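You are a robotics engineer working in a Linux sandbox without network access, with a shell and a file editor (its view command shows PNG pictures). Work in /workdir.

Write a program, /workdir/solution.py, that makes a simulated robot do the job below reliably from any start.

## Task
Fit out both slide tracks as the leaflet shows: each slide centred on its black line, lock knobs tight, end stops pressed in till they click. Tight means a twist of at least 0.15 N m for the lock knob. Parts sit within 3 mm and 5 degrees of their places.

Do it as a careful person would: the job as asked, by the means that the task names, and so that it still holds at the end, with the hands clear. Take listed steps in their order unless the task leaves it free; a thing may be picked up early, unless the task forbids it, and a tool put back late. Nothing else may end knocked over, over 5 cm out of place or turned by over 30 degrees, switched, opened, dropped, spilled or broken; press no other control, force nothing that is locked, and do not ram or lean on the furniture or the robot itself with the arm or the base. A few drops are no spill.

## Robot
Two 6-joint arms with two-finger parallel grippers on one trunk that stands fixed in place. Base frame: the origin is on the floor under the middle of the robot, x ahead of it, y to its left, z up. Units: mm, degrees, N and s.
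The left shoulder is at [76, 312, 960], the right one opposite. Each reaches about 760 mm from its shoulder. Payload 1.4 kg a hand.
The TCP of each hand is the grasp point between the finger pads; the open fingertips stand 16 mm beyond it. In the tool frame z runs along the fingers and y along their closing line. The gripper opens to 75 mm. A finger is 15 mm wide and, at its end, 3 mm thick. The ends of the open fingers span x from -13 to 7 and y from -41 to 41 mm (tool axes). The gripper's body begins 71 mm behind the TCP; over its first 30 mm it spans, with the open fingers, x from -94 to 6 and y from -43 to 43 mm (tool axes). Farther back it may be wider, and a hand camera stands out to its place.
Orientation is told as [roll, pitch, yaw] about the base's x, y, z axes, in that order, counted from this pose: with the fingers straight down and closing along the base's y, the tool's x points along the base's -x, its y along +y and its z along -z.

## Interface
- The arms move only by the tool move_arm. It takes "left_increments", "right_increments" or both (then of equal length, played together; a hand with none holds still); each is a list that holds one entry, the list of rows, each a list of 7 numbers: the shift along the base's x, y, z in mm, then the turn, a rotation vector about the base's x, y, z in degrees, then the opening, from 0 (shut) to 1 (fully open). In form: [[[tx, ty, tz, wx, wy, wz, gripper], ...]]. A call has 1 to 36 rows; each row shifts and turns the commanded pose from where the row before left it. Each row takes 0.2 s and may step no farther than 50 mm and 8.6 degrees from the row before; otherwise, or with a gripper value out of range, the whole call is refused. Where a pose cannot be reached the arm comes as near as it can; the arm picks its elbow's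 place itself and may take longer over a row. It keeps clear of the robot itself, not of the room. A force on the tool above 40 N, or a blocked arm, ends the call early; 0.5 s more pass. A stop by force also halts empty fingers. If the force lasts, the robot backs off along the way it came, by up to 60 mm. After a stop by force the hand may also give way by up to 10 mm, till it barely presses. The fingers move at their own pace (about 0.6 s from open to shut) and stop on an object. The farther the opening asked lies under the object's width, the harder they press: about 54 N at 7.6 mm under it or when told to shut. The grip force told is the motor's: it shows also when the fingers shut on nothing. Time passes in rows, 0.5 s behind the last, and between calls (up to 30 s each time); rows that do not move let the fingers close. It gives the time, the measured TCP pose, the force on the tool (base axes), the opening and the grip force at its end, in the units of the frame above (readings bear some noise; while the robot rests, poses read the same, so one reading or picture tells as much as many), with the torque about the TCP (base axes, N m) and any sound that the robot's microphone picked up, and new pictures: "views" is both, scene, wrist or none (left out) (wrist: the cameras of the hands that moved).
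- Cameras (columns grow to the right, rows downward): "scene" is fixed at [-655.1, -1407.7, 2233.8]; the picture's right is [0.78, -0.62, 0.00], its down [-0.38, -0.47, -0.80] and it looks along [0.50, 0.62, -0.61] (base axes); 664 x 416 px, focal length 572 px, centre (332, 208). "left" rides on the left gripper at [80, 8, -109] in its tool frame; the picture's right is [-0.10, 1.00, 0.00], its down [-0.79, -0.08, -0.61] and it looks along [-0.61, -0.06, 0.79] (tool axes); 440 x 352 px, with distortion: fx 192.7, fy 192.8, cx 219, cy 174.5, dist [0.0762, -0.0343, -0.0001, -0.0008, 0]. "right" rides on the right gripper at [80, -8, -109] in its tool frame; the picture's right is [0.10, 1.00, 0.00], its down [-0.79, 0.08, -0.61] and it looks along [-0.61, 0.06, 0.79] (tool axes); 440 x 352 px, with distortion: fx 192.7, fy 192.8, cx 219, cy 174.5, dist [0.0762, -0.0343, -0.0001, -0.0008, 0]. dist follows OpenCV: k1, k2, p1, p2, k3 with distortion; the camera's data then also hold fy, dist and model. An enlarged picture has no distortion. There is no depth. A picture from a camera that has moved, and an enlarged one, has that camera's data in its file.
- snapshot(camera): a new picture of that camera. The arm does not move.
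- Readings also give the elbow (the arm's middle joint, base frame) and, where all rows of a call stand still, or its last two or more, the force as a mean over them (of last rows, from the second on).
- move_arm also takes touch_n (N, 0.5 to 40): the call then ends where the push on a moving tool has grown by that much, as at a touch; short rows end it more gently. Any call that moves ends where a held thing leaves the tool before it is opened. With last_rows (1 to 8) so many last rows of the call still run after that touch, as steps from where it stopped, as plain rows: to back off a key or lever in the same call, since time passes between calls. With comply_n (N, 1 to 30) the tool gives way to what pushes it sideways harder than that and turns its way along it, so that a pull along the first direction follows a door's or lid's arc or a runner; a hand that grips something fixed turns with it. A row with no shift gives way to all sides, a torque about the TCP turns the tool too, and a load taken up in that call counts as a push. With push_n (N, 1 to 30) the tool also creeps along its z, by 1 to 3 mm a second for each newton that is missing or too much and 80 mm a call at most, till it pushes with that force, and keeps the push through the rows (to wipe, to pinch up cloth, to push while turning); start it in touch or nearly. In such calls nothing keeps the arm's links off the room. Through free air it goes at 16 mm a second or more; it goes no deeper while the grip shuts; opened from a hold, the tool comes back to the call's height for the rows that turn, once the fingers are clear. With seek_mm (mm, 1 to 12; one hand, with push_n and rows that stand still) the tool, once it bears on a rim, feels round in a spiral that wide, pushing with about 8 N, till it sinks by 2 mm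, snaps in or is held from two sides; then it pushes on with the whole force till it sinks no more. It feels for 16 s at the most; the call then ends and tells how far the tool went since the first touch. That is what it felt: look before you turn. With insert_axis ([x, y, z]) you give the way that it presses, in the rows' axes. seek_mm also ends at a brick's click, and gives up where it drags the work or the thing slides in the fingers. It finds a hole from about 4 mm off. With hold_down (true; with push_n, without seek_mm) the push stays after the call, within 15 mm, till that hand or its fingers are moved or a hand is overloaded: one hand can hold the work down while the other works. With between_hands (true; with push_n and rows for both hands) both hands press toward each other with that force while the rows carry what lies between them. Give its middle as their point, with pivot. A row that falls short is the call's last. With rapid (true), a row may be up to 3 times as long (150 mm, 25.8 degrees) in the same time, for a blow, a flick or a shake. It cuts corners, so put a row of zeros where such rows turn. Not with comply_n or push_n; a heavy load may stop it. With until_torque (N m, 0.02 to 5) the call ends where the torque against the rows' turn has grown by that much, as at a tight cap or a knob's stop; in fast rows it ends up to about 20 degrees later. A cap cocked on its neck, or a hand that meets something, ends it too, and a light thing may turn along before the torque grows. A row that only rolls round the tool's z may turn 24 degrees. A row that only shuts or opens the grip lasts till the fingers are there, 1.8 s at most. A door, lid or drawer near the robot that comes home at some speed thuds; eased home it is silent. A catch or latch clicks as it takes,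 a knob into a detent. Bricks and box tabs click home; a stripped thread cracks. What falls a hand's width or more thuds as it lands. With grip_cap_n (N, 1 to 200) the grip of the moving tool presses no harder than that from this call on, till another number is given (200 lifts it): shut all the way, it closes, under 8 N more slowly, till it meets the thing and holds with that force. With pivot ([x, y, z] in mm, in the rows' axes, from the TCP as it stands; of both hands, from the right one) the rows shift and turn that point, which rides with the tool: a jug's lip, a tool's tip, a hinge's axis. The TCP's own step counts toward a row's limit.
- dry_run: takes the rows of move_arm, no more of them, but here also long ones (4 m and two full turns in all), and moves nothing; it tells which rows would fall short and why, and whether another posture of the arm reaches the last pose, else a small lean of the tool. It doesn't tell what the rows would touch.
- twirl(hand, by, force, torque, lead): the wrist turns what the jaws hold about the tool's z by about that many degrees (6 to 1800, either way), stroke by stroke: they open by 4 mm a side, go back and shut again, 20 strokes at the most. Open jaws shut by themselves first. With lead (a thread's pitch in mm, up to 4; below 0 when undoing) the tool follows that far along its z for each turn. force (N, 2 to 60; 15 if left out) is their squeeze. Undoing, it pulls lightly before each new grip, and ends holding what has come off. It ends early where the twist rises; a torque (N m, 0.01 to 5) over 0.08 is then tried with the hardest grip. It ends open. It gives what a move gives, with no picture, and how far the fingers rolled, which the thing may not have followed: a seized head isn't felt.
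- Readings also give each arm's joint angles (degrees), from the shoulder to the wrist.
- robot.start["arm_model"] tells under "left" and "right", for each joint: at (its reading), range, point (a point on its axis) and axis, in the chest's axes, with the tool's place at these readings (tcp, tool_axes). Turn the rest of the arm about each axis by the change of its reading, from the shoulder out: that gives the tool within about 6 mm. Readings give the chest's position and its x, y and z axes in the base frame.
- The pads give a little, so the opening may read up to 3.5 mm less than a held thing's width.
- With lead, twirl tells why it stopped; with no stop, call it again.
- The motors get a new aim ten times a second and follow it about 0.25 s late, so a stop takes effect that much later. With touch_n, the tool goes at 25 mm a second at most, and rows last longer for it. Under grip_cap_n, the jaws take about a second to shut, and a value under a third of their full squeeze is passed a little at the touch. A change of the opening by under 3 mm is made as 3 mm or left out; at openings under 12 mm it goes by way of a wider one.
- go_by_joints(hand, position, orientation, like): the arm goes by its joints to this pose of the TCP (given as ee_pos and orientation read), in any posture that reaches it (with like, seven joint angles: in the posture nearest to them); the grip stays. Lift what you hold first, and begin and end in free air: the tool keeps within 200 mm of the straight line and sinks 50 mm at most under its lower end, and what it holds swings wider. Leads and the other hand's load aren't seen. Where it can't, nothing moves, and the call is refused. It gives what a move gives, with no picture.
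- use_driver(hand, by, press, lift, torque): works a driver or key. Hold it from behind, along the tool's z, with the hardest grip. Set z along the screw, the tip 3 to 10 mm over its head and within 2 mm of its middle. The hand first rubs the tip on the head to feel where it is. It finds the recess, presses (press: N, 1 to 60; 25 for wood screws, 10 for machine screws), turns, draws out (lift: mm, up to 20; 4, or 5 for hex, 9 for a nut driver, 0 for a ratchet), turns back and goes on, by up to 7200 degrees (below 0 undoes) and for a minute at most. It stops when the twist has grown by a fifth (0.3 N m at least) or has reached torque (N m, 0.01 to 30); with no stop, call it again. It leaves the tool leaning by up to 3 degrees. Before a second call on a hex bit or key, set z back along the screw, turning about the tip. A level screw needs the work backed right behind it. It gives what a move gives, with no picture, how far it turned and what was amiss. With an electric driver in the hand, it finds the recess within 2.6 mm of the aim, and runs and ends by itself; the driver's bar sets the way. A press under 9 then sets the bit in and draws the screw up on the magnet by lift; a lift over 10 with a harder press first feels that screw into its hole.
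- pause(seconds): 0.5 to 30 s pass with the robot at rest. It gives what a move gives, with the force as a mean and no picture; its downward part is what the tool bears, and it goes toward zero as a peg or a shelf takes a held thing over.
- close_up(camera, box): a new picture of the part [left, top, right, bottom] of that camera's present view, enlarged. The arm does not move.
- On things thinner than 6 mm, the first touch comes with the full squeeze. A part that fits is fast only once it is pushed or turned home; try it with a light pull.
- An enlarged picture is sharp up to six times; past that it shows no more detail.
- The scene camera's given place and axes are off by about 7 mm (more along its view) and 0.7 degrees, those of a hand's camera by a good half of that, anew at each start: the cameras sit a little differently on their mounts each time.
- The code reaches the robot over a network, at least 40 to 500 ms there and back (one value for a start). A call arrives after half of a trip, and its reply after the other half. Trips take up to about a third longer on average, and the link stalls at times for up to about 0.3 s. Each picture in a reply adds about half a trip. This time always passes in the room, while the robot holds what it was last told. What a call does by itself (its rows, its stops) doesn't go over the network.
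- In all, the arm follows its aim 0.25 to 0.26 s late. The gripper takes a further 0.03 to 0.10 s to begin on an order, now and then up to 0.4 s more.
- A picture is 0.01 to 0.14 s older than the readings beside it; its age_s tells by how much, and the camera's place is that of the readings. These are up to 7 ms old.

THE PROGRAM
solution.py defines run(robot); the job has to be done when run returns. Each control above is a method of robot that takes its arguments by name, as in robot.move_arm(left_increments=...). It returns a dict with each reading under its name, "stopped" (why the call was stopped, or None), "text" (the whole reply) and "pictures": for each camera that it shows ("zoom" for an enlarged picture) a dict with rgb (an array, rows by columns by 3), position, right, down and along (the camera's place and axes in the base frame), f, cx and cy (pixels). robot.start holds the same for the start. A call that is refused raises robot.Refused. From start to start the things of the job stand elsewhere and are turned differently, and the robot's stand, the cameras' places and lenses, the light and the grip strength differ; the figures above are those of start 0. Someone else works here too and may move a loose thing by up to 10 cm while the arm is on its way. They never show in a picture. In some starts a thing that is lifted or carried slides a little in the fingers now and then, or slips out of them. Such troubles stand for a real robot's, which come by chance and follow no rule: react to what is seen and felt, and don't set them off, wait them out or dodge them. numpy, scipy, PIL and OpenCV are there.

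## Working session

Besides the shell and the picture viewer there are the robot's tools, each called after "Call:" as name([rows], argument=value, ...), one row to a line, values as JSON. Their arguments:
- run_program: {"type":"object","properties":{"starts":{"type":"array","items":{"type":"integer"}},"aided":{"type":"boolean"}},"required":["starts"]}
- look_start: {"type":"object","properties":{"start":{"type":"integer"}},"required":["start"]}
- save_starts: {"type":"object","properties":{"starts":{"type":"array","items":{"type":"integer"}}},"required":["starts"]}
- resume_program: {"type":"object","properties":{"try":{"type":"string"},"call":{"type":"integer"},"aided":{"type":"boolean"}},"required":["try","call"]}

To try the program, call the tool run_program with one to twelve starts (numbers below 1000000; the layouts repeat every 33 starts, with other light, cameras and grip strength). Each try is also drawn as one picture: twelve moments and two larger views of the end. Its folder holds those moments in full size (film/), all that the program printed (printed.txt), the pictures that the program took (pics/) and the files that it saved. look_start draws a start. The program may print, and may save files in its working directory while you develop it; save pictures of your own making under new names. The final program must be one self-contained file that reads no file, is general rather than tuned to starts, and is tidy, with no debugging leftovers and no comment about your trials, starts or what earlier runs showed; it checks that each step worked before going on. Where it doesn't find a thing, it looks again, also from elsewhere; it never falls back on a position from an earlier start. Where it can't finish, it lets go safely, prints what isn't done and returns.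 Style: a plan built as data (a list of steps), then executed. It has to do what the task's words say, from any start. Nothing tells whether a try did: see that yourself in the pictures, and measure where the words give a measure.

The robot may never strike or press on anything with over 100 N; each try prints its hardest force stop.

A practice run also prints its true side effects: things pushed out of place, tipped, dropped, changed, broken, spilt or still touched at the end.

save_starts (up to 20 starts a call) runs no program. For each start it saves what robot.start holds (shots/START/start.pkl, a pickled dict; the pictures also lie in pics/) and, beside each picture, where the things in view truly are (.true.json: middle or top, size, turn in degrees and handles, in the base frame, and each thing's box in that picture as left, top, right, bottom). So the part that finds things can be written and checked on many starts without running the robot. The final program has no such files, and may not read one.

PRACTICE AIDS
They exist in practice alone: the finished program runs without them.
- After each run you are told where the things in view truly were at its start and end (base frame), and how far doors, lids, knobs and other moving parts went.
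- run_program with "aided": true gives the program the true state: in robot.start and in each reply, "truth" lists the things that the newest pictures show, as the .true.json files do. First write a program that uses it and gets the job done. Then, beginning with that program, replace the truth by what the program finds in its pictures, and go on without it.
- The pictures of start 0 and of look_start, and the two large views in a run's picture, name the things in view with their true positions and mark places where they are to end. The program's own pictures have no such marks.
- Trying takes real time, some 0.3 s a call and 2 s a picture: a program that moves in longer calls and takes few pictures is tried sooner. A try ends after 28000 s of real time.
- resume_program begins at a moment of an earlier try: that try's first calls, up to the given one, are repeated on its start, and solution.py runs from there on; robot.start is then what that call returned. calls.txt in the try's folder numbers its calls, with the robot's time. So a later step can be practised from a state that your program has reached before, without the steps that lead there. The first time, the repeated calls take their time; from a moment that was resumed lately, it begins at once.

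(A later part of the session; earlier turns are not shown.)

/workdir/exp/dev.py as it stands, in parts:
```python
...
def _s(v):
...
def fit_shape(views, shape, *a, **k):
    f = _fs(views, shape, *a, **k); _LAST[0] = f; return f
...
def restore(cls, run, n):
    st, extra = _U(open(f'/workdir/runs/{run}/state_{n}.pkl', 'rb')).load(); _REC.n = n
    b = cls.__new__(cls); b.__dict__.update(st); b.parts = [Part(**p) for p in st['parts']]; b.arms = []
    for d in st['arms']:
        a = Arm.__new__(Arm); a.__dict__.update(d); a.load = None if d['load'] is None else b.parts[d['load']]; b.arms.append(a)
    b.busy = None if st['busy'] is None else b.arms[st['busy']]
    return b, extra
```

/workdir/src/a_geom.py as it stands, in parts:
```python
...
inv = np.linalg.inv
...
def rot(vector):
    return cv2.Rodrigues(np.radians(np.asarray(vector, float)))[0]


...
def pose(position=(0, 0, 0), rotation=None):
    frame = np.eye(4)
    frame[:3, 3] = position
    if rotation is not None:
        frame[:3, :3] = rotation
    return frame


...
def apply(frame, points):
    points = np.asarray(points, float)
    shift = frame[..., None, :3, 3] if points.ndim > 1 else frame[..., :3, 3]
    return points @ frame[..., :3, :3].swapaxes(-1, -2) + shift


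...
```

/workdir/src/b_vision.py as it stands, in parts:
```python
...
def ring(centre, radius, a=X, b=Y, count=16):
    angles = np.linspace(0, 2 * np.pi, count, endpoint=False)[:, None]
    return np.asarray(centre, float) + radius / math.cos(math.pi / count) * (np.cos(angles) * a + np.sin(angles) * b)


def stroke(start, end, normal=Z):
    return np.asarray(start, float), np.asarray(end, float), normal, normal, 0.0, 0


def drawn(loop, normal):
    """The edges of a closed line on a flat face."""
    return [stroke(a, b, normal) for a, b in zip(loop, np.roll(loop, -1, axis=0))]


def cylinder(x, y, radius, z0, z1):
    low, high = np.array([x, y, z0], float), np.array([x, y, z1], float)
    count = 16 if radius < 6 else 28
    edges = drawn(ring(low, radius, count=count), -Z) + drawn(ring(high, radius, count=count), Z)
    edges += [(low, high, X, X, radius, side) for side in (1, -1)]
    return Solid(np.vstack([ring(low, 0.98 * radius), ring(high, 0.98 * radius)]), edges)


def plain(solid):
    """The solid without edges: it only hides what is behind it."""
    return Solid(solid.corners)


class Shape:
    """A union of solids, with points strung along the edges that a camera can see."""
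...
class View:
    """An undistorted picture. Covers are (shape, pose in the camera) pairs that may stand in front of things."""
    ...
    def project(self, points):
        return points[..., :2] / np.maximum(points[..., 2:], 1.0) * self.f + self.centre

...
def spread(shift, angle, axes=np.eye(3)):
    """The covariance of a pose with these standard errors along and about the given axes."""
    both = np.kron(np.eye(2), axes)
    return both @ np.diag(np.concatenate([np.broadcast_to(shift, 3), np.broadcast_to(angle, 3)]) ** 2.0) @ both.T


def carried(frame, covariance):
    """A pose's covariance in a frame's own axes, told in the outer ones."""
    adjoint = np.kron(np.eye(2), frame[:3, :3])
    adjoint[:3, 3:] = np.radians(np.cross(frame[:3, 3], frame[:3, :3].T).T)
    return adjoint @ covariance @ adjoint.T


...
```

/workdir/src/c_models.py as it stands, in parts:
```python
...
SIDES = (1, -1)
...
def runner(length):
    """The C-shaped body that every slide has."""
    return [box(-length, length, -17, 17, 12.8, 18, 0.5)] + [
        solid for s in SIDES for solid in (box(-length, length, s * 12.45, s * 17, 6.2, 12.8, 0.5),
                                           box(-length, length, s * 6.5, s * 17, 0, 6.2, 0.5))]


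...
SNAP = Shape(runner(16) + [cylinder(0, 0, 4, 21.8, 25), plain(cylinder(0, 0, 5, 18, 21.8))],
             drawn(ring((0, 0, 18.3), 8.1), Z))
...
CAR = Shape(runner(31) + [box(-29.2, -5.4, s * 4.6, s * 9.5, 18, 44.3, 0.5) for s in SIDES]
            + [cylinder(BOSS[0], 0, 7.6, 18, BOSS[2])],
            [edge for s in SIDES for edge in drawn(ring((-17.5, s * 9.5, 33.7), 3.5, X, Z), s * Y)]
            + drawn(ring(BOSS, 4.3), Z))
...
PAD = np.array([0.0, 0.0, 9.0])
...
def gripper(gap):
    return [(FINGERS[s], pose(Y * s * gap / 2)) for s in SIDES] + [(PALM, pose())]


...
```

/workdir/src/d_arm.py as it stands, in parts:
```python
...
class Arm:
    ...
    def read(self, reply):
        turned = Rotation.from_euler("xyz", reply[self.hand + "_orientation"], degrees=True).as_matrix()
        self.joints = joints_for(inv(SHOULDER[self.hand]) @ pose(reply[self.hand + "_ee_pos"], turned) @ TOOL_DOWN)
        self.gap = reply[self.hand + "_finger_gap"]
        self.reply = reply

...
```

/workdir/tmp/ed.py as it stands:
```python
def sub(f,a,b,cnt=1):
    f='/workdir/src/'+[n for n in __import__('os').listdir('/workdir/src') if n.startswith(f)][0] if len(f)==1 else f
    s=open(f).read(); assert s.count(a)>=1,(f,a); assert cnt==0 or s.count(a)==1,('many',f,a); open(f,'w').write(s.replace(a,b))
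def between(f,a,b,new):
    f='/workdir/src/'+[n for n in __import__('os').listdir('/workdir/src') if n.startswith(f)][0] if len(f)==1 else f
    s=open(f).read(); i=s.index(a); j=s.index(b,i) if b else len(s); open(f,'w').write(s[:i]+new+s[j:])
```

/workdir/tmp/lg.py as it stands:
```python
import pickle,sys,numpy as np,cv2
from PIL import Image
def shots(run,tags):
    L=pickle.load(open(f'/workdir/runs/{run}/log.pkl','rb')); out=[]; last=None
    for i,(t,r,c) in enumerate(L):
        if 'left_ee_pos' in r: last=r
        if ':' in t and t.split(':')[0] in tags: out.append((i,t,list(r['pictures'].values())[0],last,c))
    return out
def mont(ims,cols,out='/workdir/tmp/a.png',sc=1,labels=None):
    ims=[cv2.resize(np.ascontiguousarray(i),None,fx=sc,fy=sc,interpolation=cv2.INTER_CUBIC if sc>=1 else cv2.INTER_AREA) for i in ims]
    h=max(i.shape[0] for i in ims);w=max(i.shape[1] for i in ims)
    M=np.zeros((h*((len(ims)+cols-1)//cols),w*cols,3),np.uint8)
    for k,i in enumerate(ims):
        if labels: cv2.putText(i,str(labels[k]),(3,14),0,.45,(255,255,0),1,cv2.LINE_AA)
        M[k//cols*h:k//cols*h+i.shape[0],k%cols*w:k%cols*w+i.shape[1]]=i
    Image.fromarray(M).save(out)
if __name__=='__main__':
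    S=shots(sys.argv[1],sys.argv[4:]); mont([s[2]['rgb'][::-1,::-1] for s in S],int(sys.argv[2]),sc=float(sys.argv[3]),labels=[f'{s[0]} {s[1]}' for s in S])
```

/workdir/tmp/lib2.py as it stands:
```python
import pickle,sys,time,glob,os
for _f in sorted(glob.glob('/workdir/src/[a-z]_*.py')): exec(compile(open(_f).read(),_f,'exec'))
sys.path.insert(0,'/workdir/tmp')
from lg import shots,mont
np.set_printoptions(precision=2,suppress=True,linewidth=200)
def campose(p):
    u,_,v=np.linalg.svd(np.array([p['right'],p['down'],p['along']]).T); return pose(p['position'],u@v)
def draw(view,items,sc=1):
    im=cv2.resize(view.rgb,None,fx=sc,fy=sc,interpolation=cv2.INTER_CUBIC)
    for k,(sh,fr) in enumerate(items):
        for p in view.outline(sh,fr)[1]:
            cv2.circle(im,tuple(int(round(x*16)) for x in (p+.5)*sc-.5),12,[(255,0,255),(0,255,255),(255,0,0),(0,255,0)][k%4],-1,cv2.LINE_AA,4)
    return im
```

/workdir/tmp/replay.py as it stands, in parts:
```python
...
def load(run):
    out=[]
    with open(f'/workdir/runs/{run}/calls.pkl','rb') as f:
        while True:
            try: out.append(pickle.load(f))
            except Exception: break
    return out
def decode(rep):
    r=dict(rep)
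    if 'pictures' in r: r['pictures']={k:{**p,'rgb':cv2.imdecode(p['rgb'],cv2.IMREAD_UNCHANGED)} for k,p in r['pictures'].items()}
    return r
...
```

```bash
cd /workdir && tail -22 runs/009_start12/dev.txt | cut -c1-200; tail -22 runs/009_start4/dev.txt | cut -c1-200; sed -n '/SAVED surveyed/,$p' runs/009_start1/dev.txt | cut -c1-220
```

```text
   3    grip 0 -> True gap 0.0 force 44.2 at[ 326.4 -187.1 1041.4]
   5    grip 75.00 -> True gap 75.0 force 0.2 at[ 326.3 -186.9 1041.5]
   6   find_fingers  -> True [ 0.49 -3.96 10.4  -0.36 -0.57  0.1 ]
   7   grip 0 -> True gap 0.0 force 41.9 at[ 326.4 -187.  1041.6]
   8   note right Fit(0.88,1327,[ 121.1 -117.3  430.8][ -94.2 -105.3  -47.5]) -> None mend at tool [-0.  0.  0. -0. -0. -0.]
   9    >> move_arm {'right hand out of reach, approached as far as the arm can': 'row 6 (row 6: the arm would meet the other arm; short by 12.0 mm and 1.0 degrees)'}
   9   drive -> False r t16.7 n1 q[ 43.   4. 103.  46.   5.  48.] dq[-12.42  -0.42  -9.71  18.56  -2.57 -13.09] dp[ 43.5 -77.   27.2] at[-141.9   12.9  223.7] F[1.7, -1.0, 0.0] gap0.0
   9  calibrate RAISED Trouble('the right arm was stopped on its way: out of reach')
   9  Traceback (most recent call last):
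  File "solution.py", line 1491, in run
    b.calibrate(arm); b.survey(arm)
    ~~~~~~~~~~~^^^^^
  File "solution.py", line 1428, in w
    try: r = fn(self, *a, **k)
             ~~^^^^^^^^^^^^^^^
  File "solution.py", line 1013, in calibrate
    self.travel(arm, joints[novelty.argmax()], margin=margin - 10)
    ~~~~~~~~~~~^^^^^^^^^^^^^^^^^^^^^^^^^^^^^^^^^^^^^^^^^^^^^^^^^^^
  File "solution.py", line 921, in travel
    raise Trouble(f"the {arm.hand} arm was stopped on its way: {arm.reply['stopped'] or 'out of reach'}")
<run_path>.Trouble: the right arm was stopped on its way: out of reach

  14   note right Fit(0.97,923,[  -4.8 -105.7  277. ][-61.5 159.9  24. ]) -> None mend at tool [ 0.11  0.17 -0.18  0.06 -0.03 -0.06]
  14   see_leaflet -> None 3.63 [241.   -0.4 -12. ][0.1 0.  0.1]
  15   drive -> True r t36.9 n1 q[ 52.  10. 113.  55.  21. -85.] dq[ 0.03 -0.2   0.16  0.04 -0.02 -0.37] dp[-0.5 -0.3  0.3] at[-180.3  -19.1  175.1] F[1.5, 2.0, 0.1] gap0.0
  16   note right Fit(0.89,968,[-119.2 -175.3  270.9][-78.5 154.3  20. ]) -> None mend at tool [ 0.89 -0.44  0.18  0.03 -0.15 -0.23]
  16   see_leaflet -> None 3.63 [241.   -0.4 -12. ][0.1 0.  0.1]
  17    >> move_arm {'right hand out of reach, approached as far as the arm can': 'row 10 (row 10: the arm would meet the other arm; short by 5.0 mm and 3.0 degrees)'}
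  17   drive -> False r t41.6 n1 q[ 47.  30.  83.  58.  11. -22.] dq[  4.56 -21.71  32.6   -2.54  10.24 -68.05] dp[ -58.2 -115.9   22.6] at[-141.8   58.3  160.8] F[-1.0, -0.9, -0.2] gap0.0
  17  calibrate RAISED Trouble('the right arm was stopped on its way: out of reach')
  17  Traceback (most recent call last):
  File "solution.py", line 1491, in run
    b.calibrate(arm); b.survey(arm)
    ~~~~~~~~~~~^^^^^
  File "solution.py", line 1428, in w
    try: r = fn(self, *a, **k)
             ~~^^^^^^^^^^^^^^^
  File "solution.py", line 1013, in calibrate
    self.travel(arm, joints[novelty.argmax()], margin=margin - 10)
    ~~~~~~~~~~~^^^^^^^^^^^^^^^^^^^^^^^^^^^^^^^^^^^^^^^^^^^^^^^^^^^
  File "solution.py", line 921, in travel
    raise Trouble(f"the {arm.hand} arm was stopped on its way: {arm.reply['stopped'] or 'out of reach'}")
<run_path>.Trouble: the right arm was stopped on its way: out of reach

  82  SAVED surveyed [] [real 197]
  82  PLAN <hinge car [-168.8 -170.5  -12.8][-0.  -0.  42.4]> right w 34 o 48 lean 0 > 0 to [ -48. -197.    0.][  0.   0. -90.] True 0.3s
  82  pick <hinge car [-168.8 -170.5  -12.8][-0.  -0.  42.4]> Carry { [real 197]
  83   drive -> True l t204.7 n1 q[ 45. -10. 110.  70.   0.   0.] dq[-0.15 -0.22  0.    0.31  0.11  0.05] dp[-0.5 -1.6  0.8] at[-336.8  488.5  239.9] F[2.0, 0.7, 1.1] gap0.0
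  84   drive -> True r t209.8 n2 q[ 16.  35. 101.  46.  -1. -28.] dq[-0.26  0.21  0.2   0.36 -0.28 -0.16] dp[-3.1 -1.8 -1.6] at[-174.1 -174.3   51.6] F[0.2, 0.2, 1.4] gap48.3
  85    match -> Fit(0.81,515,[-170.5 -170.9  -11.5][ 0.2  0.2 42.6]) hinge car
  85   locate right <hinge car [-168.8 -170.5  -12.8][-0.  -0.  42.4]> -> True <hinge car [-170.4 -171.   -11.5][-0.   0.  42.6]> last 0.81/515 TRUTH d[ 48.6 -50.    0.6] yaw 42.0 tilt 0
  86   drive -> True r t212.9 n1 q[ 16.  38. 102.  42.  -0. -28.] dq[-0.03  0.15  0.07  0.11 -0.07  0.06] dp[-1.4 -0.3 -1. ] at[-174.  -173.3   30.5] F[0.5, -0.8, 1.5] gap48.3
  87    drive -> True r t214.9 n1 q[ 16.  41. 103.  38.  -0. -28.] dq[-0.11  0.16 -0.06  0.14 -0.12 -0.02] dp[-0.6 -0.6 -0.7] at[-173.2 -173.6    8.8] F[0.3, 0.3, 1.5] gap48.3
  87   settle -> True 
  88   grip 0 -> True gap 33.8 force 54.9 at[-173.6 -173.7    7.8]
  89   drive -> True r t218.7 n2 q[ 16.  36. 101.  46.  -1. -28.] dq[ 0.02  0.89 -0.63 -0.22 -0.09  0.02] dp[ 2.3  1.1 -3.3] at[-171.3 -172.6   49.5] F[-0.2, 0.1, -4.6] gap33.8
  90   see_load right -> True [-4.   0.1 18.3][  -0.3 -180.    -0.3] -> [-168.6 -169.8   31.2][ 0.1  0.2 42.9] last 0.82/459 TRUTH d[ 47.5 -49.8   1.4] yaw 42.0 tilt 0
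  90  } -> None 
  90  put_down Carry { [real 213]
  91   drive -> True r t224.5 n1 q[ 2. 51. 74. 57.  1. 90.] dq[ 0.28  0.4  -0.25 -0.08  0.93 -0.14] dp[ 0.3 -0.4 -2.7] at[ -47.8 -193.4   45.6] F[-4.0, -0.1, -0.5] gap33.8
  93   note right Fit(0.97,246,[  63.1 -175.4   55. ][-141.1   -7.3   -3. ]) -> None mend at tool [ 0.62  0.89  0.14  0.04 -0.06  0.06]
  93   see_load right View -> True [-3.9 -0.  18.2][ -0.1 180.    0.4] -> [ -47.5 -196.1   26.4][ -0.9  -0.6 -89.9] last 0.86/459 TRUTH d[ 49.6 -49.8   0.6] yaw -90.0 tilt 1
  94    drive -> True r t228.3 n1 q[ 2. 53. 77. 52.  0. 90.] dq[ 0.03  0.1   0.65 -0.39  0.5   0.  ] dp[-2.6 -1.3 -3.7] at[ -50.7 -194.4   19.5] F[0.0, 1.1, -0.9] gap33.8
  95    drive -> True r t229.9 n1 q[ 2. 53. 76. 53.  0. 90.] dq[ 0.12  0.11 -0.24  0.28  0.5   0.09] dp[-0.1 -0.5 -0.3] at[ -48.1 -193.6   22.9] F[0.2, 0.2, -2.6] gap33.8
  95   settle -> True 
  96   drive -> True r t232.2 n1 q[ 2. 53. 76. 52. -0. 90.] dq[ 0.02 -0.12 -0.23  0.51  0.   -0.02] dp[-0.3  0.2  1.8] at[ -48.4 -192.9   19. ] F[-1.7, 0.9, 2.0] gap33.8
  97   grip 48.00 -> True gap 47.8 force 0.0 at[ -46.7 -192.    19.5]
  98   drive -> True r t236.0 n2 q[ 2. 49. 73. 59. -1. 90.] dq[ 0.08  0.2  -0.26 -0.14  0.   -0.02] dp[ 1.4  0.7 -0.5] at[ -45.3 -191.3   64. ] F[-1.1, 0.0, -1.0] gap47.8
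 100   note right Fit(0.95,260,[  60.  -189.2   74.5][-142.4   -6.9   -3.7]) -> None mend at tool [ 0.49  0.1  -0.28  0.   -0.02 -0.01]
 100    match -> Fit(0.86,512,[ -48.7 -196.6    0.4][ -0.2   0.1 -90.2]) hinge car
 100   locate right <hinge car [ -48.3 -196.8    0.8][ -0.  -0. -90.]> View -> True <hinge car [ -48.6 -196.6    0.4][  0.    0.  -90.2]> last 0.86/512 TRUTH d[ 50.4 -49.6   0.6] yaw -90.0 tilt 0
 100  } -> None 
 100  SAVED hinge car [real 237]
 100  PLAN <snap slide [-207.6 -247.9  -11.5][ 0.  -0.  84.5]> right w 32 o 46 lean 23 > 23 to [  48. -182.    0.][ 0.  0. 90.] True 0.3s
 100  pick <snap slide [-207.6 -247.9  -11.5][ 0.  -0.  84.5]> Carry { [real 237]
 101   drive -> True r t243.2 n3 q[  1.  10. 137.  12.   2.   5.] dq[ 0.02  0.03 -0.47  0.21 -0.19  0.14] dp[2.4 0.8 1.5] at[-208.6 -246.8   57.9] F[-0.2, -0.2, 2.4] gap44.9
 102    match -> Fit(0.83,190,[-208.4 -249.1  -12.2][ 0.1  0.1 84.6]) snap slide
 102   locate right <snap slide [-207.6 -247.9  -11.5][ 0.  -0.  84.5]> -> True <snap slide [-208.4 -249.1  -12.2][ 0.  -0.  84.6]> last 0.83/190 TRUTH d[ 48.6 -51.1   0.3] yaw -95.0 tilt 0
 103   drive -> True r t245.9 n1 q[  1.  14. 140.   5.   2.   4.] dq[ 0.03 -0.11 -0.06  0.05 -0.09  0.12] dp[0.6 0.5 0.7] at[-211.2 -248.2   33.3] F[1.0, 0.8, 2.3] gap44.9
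 104    drive -> True r t247.7 n1 q[  1.  19. 141.  -1.   2.   4.] dq[-0.15 -0.17  0.06 -0.01 -0.16 -0.04] dp[ 0.2 -0.3  0.6] at[-211.6 -249.1   11.2] F[-0.3, 0.4, 2.2] gap44.9
 104   settle -> True 
 105   grip 0 -> True gap 31.1 force 54.9 at[-212.8 -248.6   10.3]
 106   drive -> True r t252.0 n2 q[  1.  10. 138.  11.   2.   4.] dq[ 0.07  0.09 -0.55 -0.04 -0.04  0.05] dp[3.9 0.6 1.8] at[-208.9 -248.    57.1] F[0.0, 0.0, -1.8] gap31.1
 107   see_load right -> True [ 4.5  0.1 22.5][-115.5 -115.3   22.3] -> [-204.4 -248.3   34.3][-0.8 -1.  85. ] last 0.73/154 TRUTH d[ 49.4 -49.3  -0.2] yaw -95.0 tilt 0
 107  } -> None 
 107  put_down Carry { [real 250]
 108   drive -> True r t257.7 n3 q[ 7. 64. 47. 49.  2.  5.] dq[-0.07 -0.25 -0.07 -0.09 -0.14  0.03] dp[ 1.4 -0.1  2.7] at[  45.2 -182.2   55.3] F[1.5, 0.6, 0.9] gap31.1
 110   note right Fit(0.92,456,[184.9 -58.6 136.8][-86.  -95.8 -53.5]) -> None mend at tool [ 0.07 -1.46 -0.34 -0.02 -0.02 -0.19]
 110   see_load right View -> True [12.3 -0.1 21.4][-88.9 -89.5  53.5] -> [  41.2 -184.    30.4][31.2 31.2 85.4] last 0.71/151 TRUTH d[ 51.2 -50.1  -5. ] yaw -90.0 tilt 1
 111    drive -> True r t264.9 n5 q[ 10.  48. 111. -39.   8.   3.] dq[ 0.18  0.11 -0.26  0.22  0.15  0.01] dp[ 0.5  1.4 -0.2] at[  35.4 -180.6   25.7] F[1.5, -0.2, 1.2] gap31.1
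 112    drive -> True r t266.6 n1 q[  9.  48. 111. -39.   7.   3.] dq[-0.09  0.04 -0.18  0.07 -0.39 -0.08] dp[0.8 0.3 0.4] at[  35.7 -181.7   26.2] F[2.2, 0.4, -1.6] gap31.1
 112   settle -> True 
 113   drive -> True r t268.6 n1 q[  9.  49. 111. -40.   7.   3.] dq[ 0.   -0.49 -0.03 -0.25 -0.29 -0.04] dp[2.3 1.2 5.4] at[  37.2 -180.8   25.3] F[-3.1, -0.4, 3.5] gap31.1
 114   grip 46.00 -> True gap 46.0 force 0.0 at[  36.1 -180.7   21.7]
 115   drive -> True r t272.3 n2 q[  9.  42. 112. -34.   7.   3.] dq[-0.09  0.33  0.67 -1.01 -0.18 -0.05] dp[-2.1 -0.8 -3.8] at[  33.9 -181.4   62.9] F[1.9, 0.4, -2.1] gap46.0
 117   note right Fit(0.83,202,[182.9 -44.2 104.7][-56.5 -66.8 -73.4]) -> None mend at tool [ 0.39 -0.08 -0.52  0.02  0.11 -0.03]
 117    match -> Fit(0.00,0,[  50.4 -180.7    4.6][-0.   0.  90.3]) snap slide
 117    match -> Fit(0.00,0,[  50.4 -180.7    0. ][0. 0. 0.]) snap slide
 117   locate right <snap slide [  50.4 -180.7    4.6][-0.   0.  90.3]> View -> False <snap slide [  50.4 -180.7    4.6][-0.   0.  90.3]> last 0.13/53 TRUTH d[ 45.4 -51.7   5.1] yaw -89.0 tilt 0
 118    note right Fit(0.84,172,[182.9 -44.2 104.7][-56.5 -66.8 -73.4]) -> None mend at tool [ 0.33 -0.01 -0.34  0.    0.08 -0.02]
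 119     match -> Fit(0.38,114,[  41.6 -128.9   35. ][-114.4   23.5  114.5]) snap slide
 119    identify right [  24. -108.    4.] True -> None 
 120     match -> Fit(0.39,186,[-10.3 -89.   23.7][138.2 115.2  -0.1]) snap slide
 120    identify right [ 24. -60.   4.] True -> None 
 121     match -> Fit(0.44,174,[ 296.9 -250.1    0.9][-128.4 -126.1    0. ]) snap slide
 121    identify right [ 292. -268.    4.] True -> None 
 122     match -> Fit(0.46,261,[ 346.8 -404.3  -14.8][  2.3 -90.    2.1]) snap slide
 122    identify right [ 332. -392.    4.] True -> None 
 122    survey right True { [real 284]
 123     drive -> True r t287.5 n1 q[ -4.  31.  78.  72. -11.  -3.] dq[ 0.16  0.52 -1.32  0.46 -0.32 -0.09] dp[3.8 1.6 2.1] at[-139.  -243.8  173.1] F[-1.3, 0.5, -1.2] gap0.0
 124     note right Fit(0.86,1286,[191.3 -21.9 400.3][-108.7 -107.7  -50.8]) -> None mend at tool [ 0.62  0.25 -0.03 -0.05 -0.07  0.07]
 125      match -> Fit(0.37,287,[-110.8  107.2   16.6][69.3 69.4 69.2]) snap slide
 125     identify right [-80. 124.   4.] True -> None 
 126      match -> Fit(0.36,244,[  20.2 -135.2   15.2][69.6 69.  69. ]) snap slide
 126     identify right [  24. -128.    4.] True -> None 
 127      match -> Fit(0.30,281,[ 6.7  7.4 24.6][-127.5 -127.    -0. ]) snap slide
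 127     identify right [24. 36.  4.] True -> None 
 128      match -> Fit(0.34,279,[  6.  -66.1  25.2][127.5 127.   -0.1]) snap slide
 128     identify right [ 24. -40.   4.] True -> None 
 129      match -> Fit(0.47,85,[ 228.5 -423.    12.8][144.8 106.9  -0.1]) snap slide
 129     identify right [ 184. -432.    4.] True -> None 
 130      match -> Fit(0.31,281,[ 6.  77.6 25.2][-127.3 -127.3    0.1]) snap slide
 130     identify right [ 24. 108.   4.] True -> None 
 131      match -> Fit(0.37,260,[ -69.8 -141.6   16.7][69.5 68.7 68.7]) snap slide
 131     identify right [ -68. -136.    4.] True -> None 
 132      match -> Fit(0.34,245,[-87.4 -34.9  -0.5][-0.   0.1  0.1]) snap slide
 132     identify right [-72. -44.   4.] True -> None 
 133      match -> Fit(0.34,284,[-106.3   19.7   17.1][69.3 69.1 69.2]) snap slide
 133     identify right [-72.  32.   4.] True -> None 
 134      match -> Fit(0.47,264,[ -87.2 -217.1   26.2][-126.8 -127.7    0.1]) snap slide
 134     identify right [ -84. -212.    4.] True -> None 
 135      match -> Fit(0.46,251,[-105.8   66.3    5.2][69.7 69.5 68.8]) snap slide
 135     identify right [-108.   56.    4.] True -> None 
 136      match -> Fit(0.35,210,[-99.8  -2.4   4.5][69.3 69.1 69.2]) snap slide
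 136     identify right [-108.  -36.    4.] True -> None 
 137     drive -> True r t313.6 n1 q[ -6.  24. 101.  17. -11.  -6.] dq[-0.08 -0.03 -0.05  0.08 -0.04 -0.02] dp[-0.  -0.6  0.4] at[ -27.2 -274.4  151.2] F[3.1, 0.7, 0.1] gap0.0
 138     note right Fit(0.82,531,[ 256.7 -146.8  233.9][-74.1 -83.6 -71.2]) -> None mend at tool [ 0.01  0.93 -0.14  0.1   0.06  0.06]
 139      match -> Fit(0.50,249,[ 352.3 -339.6  -12.4][-0.1  0.1 88.7]) snap slide
 139     identify right [ 332. -360.    4.] True -> None 
 140      match -> Fit(0.81,263,[  54.9 -178.8   -0.1][-0.1 -0.1 90.6]) snap slide
 140     identify right [  64. -176.    4.] True -> <snap slide [  54.9 -178.8   -0.1][-0.  -0.  90.6]> 
 140    } -> None 
 140    survey left True { [real 327]
 140    } -> None 
 140   lose RAISED Replan('the snap slide was not where it had been')
 140  put_down RAISED Replan('the snap slide was not where it had been')
 140  Traceback (most recent call last):
  File "solution.py", line 1496, in run
    b.put_down(c); save(b,kind.name)
    ~~~~~~~~~~^^^
  File "solution.py", line 1428, in w
    try: r = fn(self, *a, **k)
             ~~^^^^^^^^^^^^^^^
  File "solution.py", line 1368, in put_down
    self.lose(arm, part)
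    ~~~~~~~~~^^^^^^^^^^^
  File "solution.py", line 1428, in w
    try: r = fn(self, *a, **k)
             ~~^^^^^^^^^^^^^^^
  File "solution.py", line 1285, in lose
    raise Replan(f"the {part.kind.name} was not where it had been")
<run_path>.Replan: the snap slide was not where it had been
```

```bash
cd /workdir && python tmp/replay.py 009_start1 3 1 90 93 102 107 110 117; python - <<'E'
import sys; sys.path.insert(0,'/workdir/tmp')
from replay import *
for r in ('009_start12','009_start4','009_start1'):
    s=load(r)[0][3]; print(s['left_ee_pos'],s['left_joint angles'],s['right_ee_pos'],s['right_joint angles'])
E
```

```text
[260.0, 82.1, 989.4] [41.7, 11.7, 0.0, 89.5, 78.4, 89.7, 41.4] [333.4, -211.1, 962.4] [15.5, 12.3, 0.0, 94.9, 72.4, 89.7, 15.5]
[295.4, 155.4, 1021.0] [27.1, 9.5, 0.0, 84.9, 85.2, 89.5, 27.0] [256.2, -91.2, 1000.3] [40.8, 9.9, 0.0, 89.2, 80.5, 89.6, 40.7]
[273.6, 445.3, 955.4] [-29.2, 6.0, 0.0, 104.0, 70.6, 90.5, -29.1] [296.6, -151.6, 988.4] [27.7, 9.8, 0.0, 92.0, 78.0, 89.6, 27.6]
```

View /workdir/tmp/p.png

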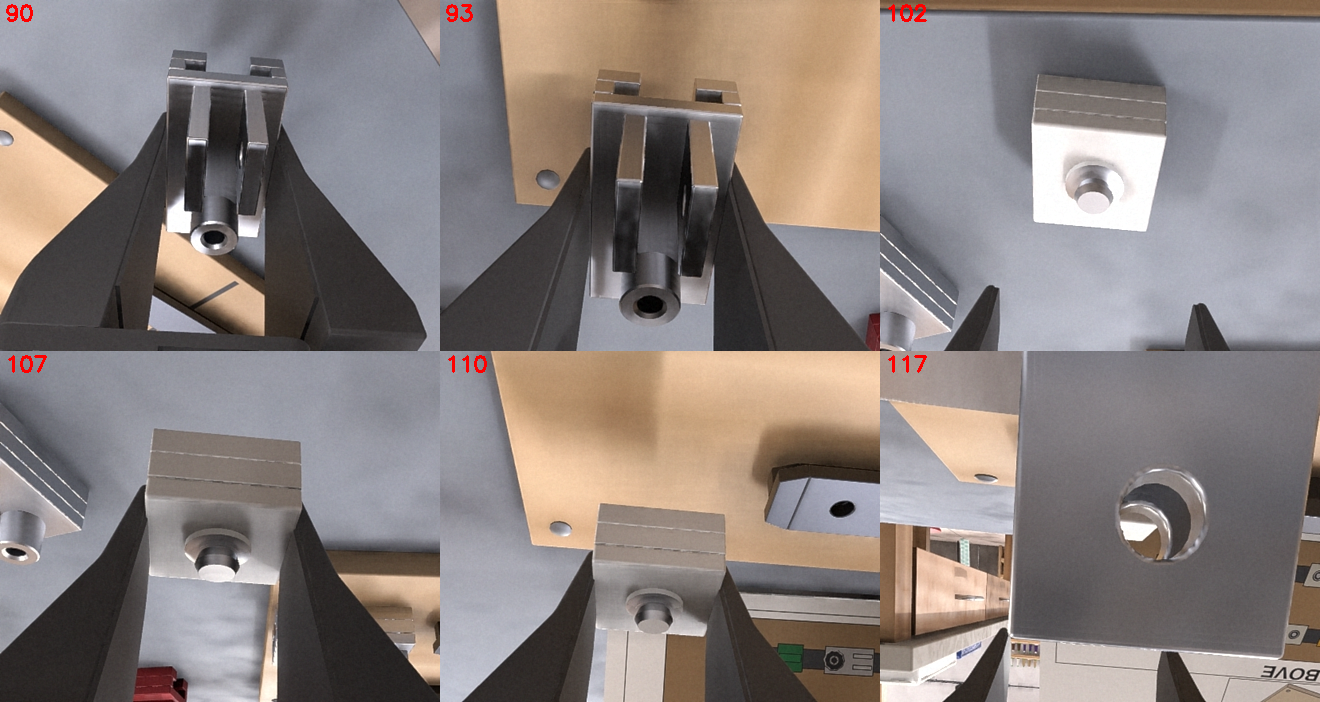

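```bash
cd /workdir && cat > tmp/r2.py <<'E'
exec(open('/workdir/tmp/lib2.py').read())
from replay import *
os.chdir('/workdir/tmp'); exec(open('/workdir/exp/dev.py').read())
b,_=restore(Hands,'009_start1',100); c=load('009_start1'); arm=b.arms[0]
ims=[]
for n,held in ((107,pose([4.5,0.1,22.5],rot([-115.5,-115.3,22.3]))),(110,pose([4.5,0.1,22.5],rot([-115.5,-115.3,22.3]))),(93,pose([-3.9,0,18.2],rot([0,180,0])))):
    p=decode(c[n][3])['pictures']['zoom']; gap=31.1 if n>100 else 33.8; sh=SNAP if n>100 else CAR
    v=View(p,[(s,inv(arm.mount)@f) for s,f in gripper(gap)])
    cov=carried(inv(held)@pose(PAD),spread((2.5,.5,2.5),(.75,3,.75)))
    f=fit_shape([v],sh,inv(arm.mount)@held,cov); print(f.score,f.count,_s(arm.mount@f.frame))
    im=draw(v,[(sh,f.frame)],3); u,w=(v.project(apply(f.frame,sh.middle))*3).astype(int)
    ims.append(cv2.getRectSubPix(im,(520,800),(float(u),float(w))))
cv2.imwrite('/workdir/tmp/p.png',np.hstack(ims)[...,::-1])
E
python tmp/r2.py
```

```text
0.7124183006535948 153 [ 4.4  0.2 22.7][-115.6 -115.3   22.3]
0.6911385522270339 153 [ 4.4  0.2 22.4][-115.9 -115.5   22. ]
0.8576642397680886 459 [-3.9 -0.  18.2][ -0.2 180.    0.3]
```

View /workdir/tmp/p.png

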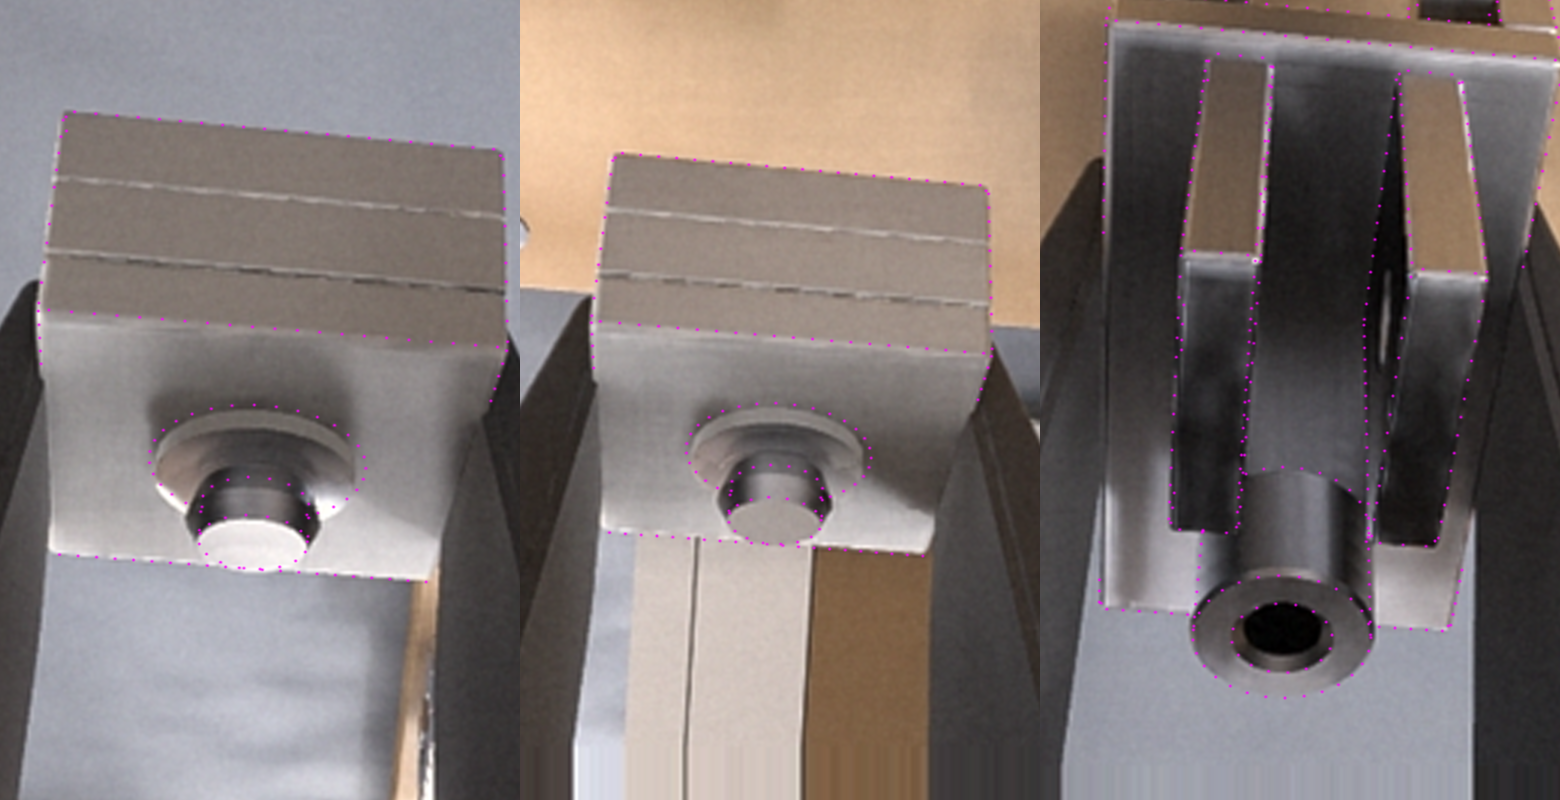

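```bash
cd /workdir && python - <<'E'
exec(open('/workdir/tmp/ed.py').read())
between('c','SNAP = ','EYE = ','''SNAP = Shape(runner(16) + [cylinder(0, 0, 7.5, 18, 19.4), plain(cylinder(0, 0, 4.4, 18, 23)), plain(cylinder(0, 0, 3.6, 18, 25))],
             drawn(ring((0, 0, 25), 3.7), Z) + [stroke((-16, s * 17, z), (16, s * 17, z), s * Y) for s in SIDES for z in (6.2, 12.8)])
''')
E
python tmp/r2.py
```

```text
0.8609138039574626 195 [ 4.6  0.2 22.3][-115.6 -115.2   22.6]
0.826077649836597 195 [ 4.4  0.2 22.4][-115.8 -115.4   22. ]
0.8576642397680886 459 [-3.9 -0.  18.2][ -0.2 180.    0.3]
```

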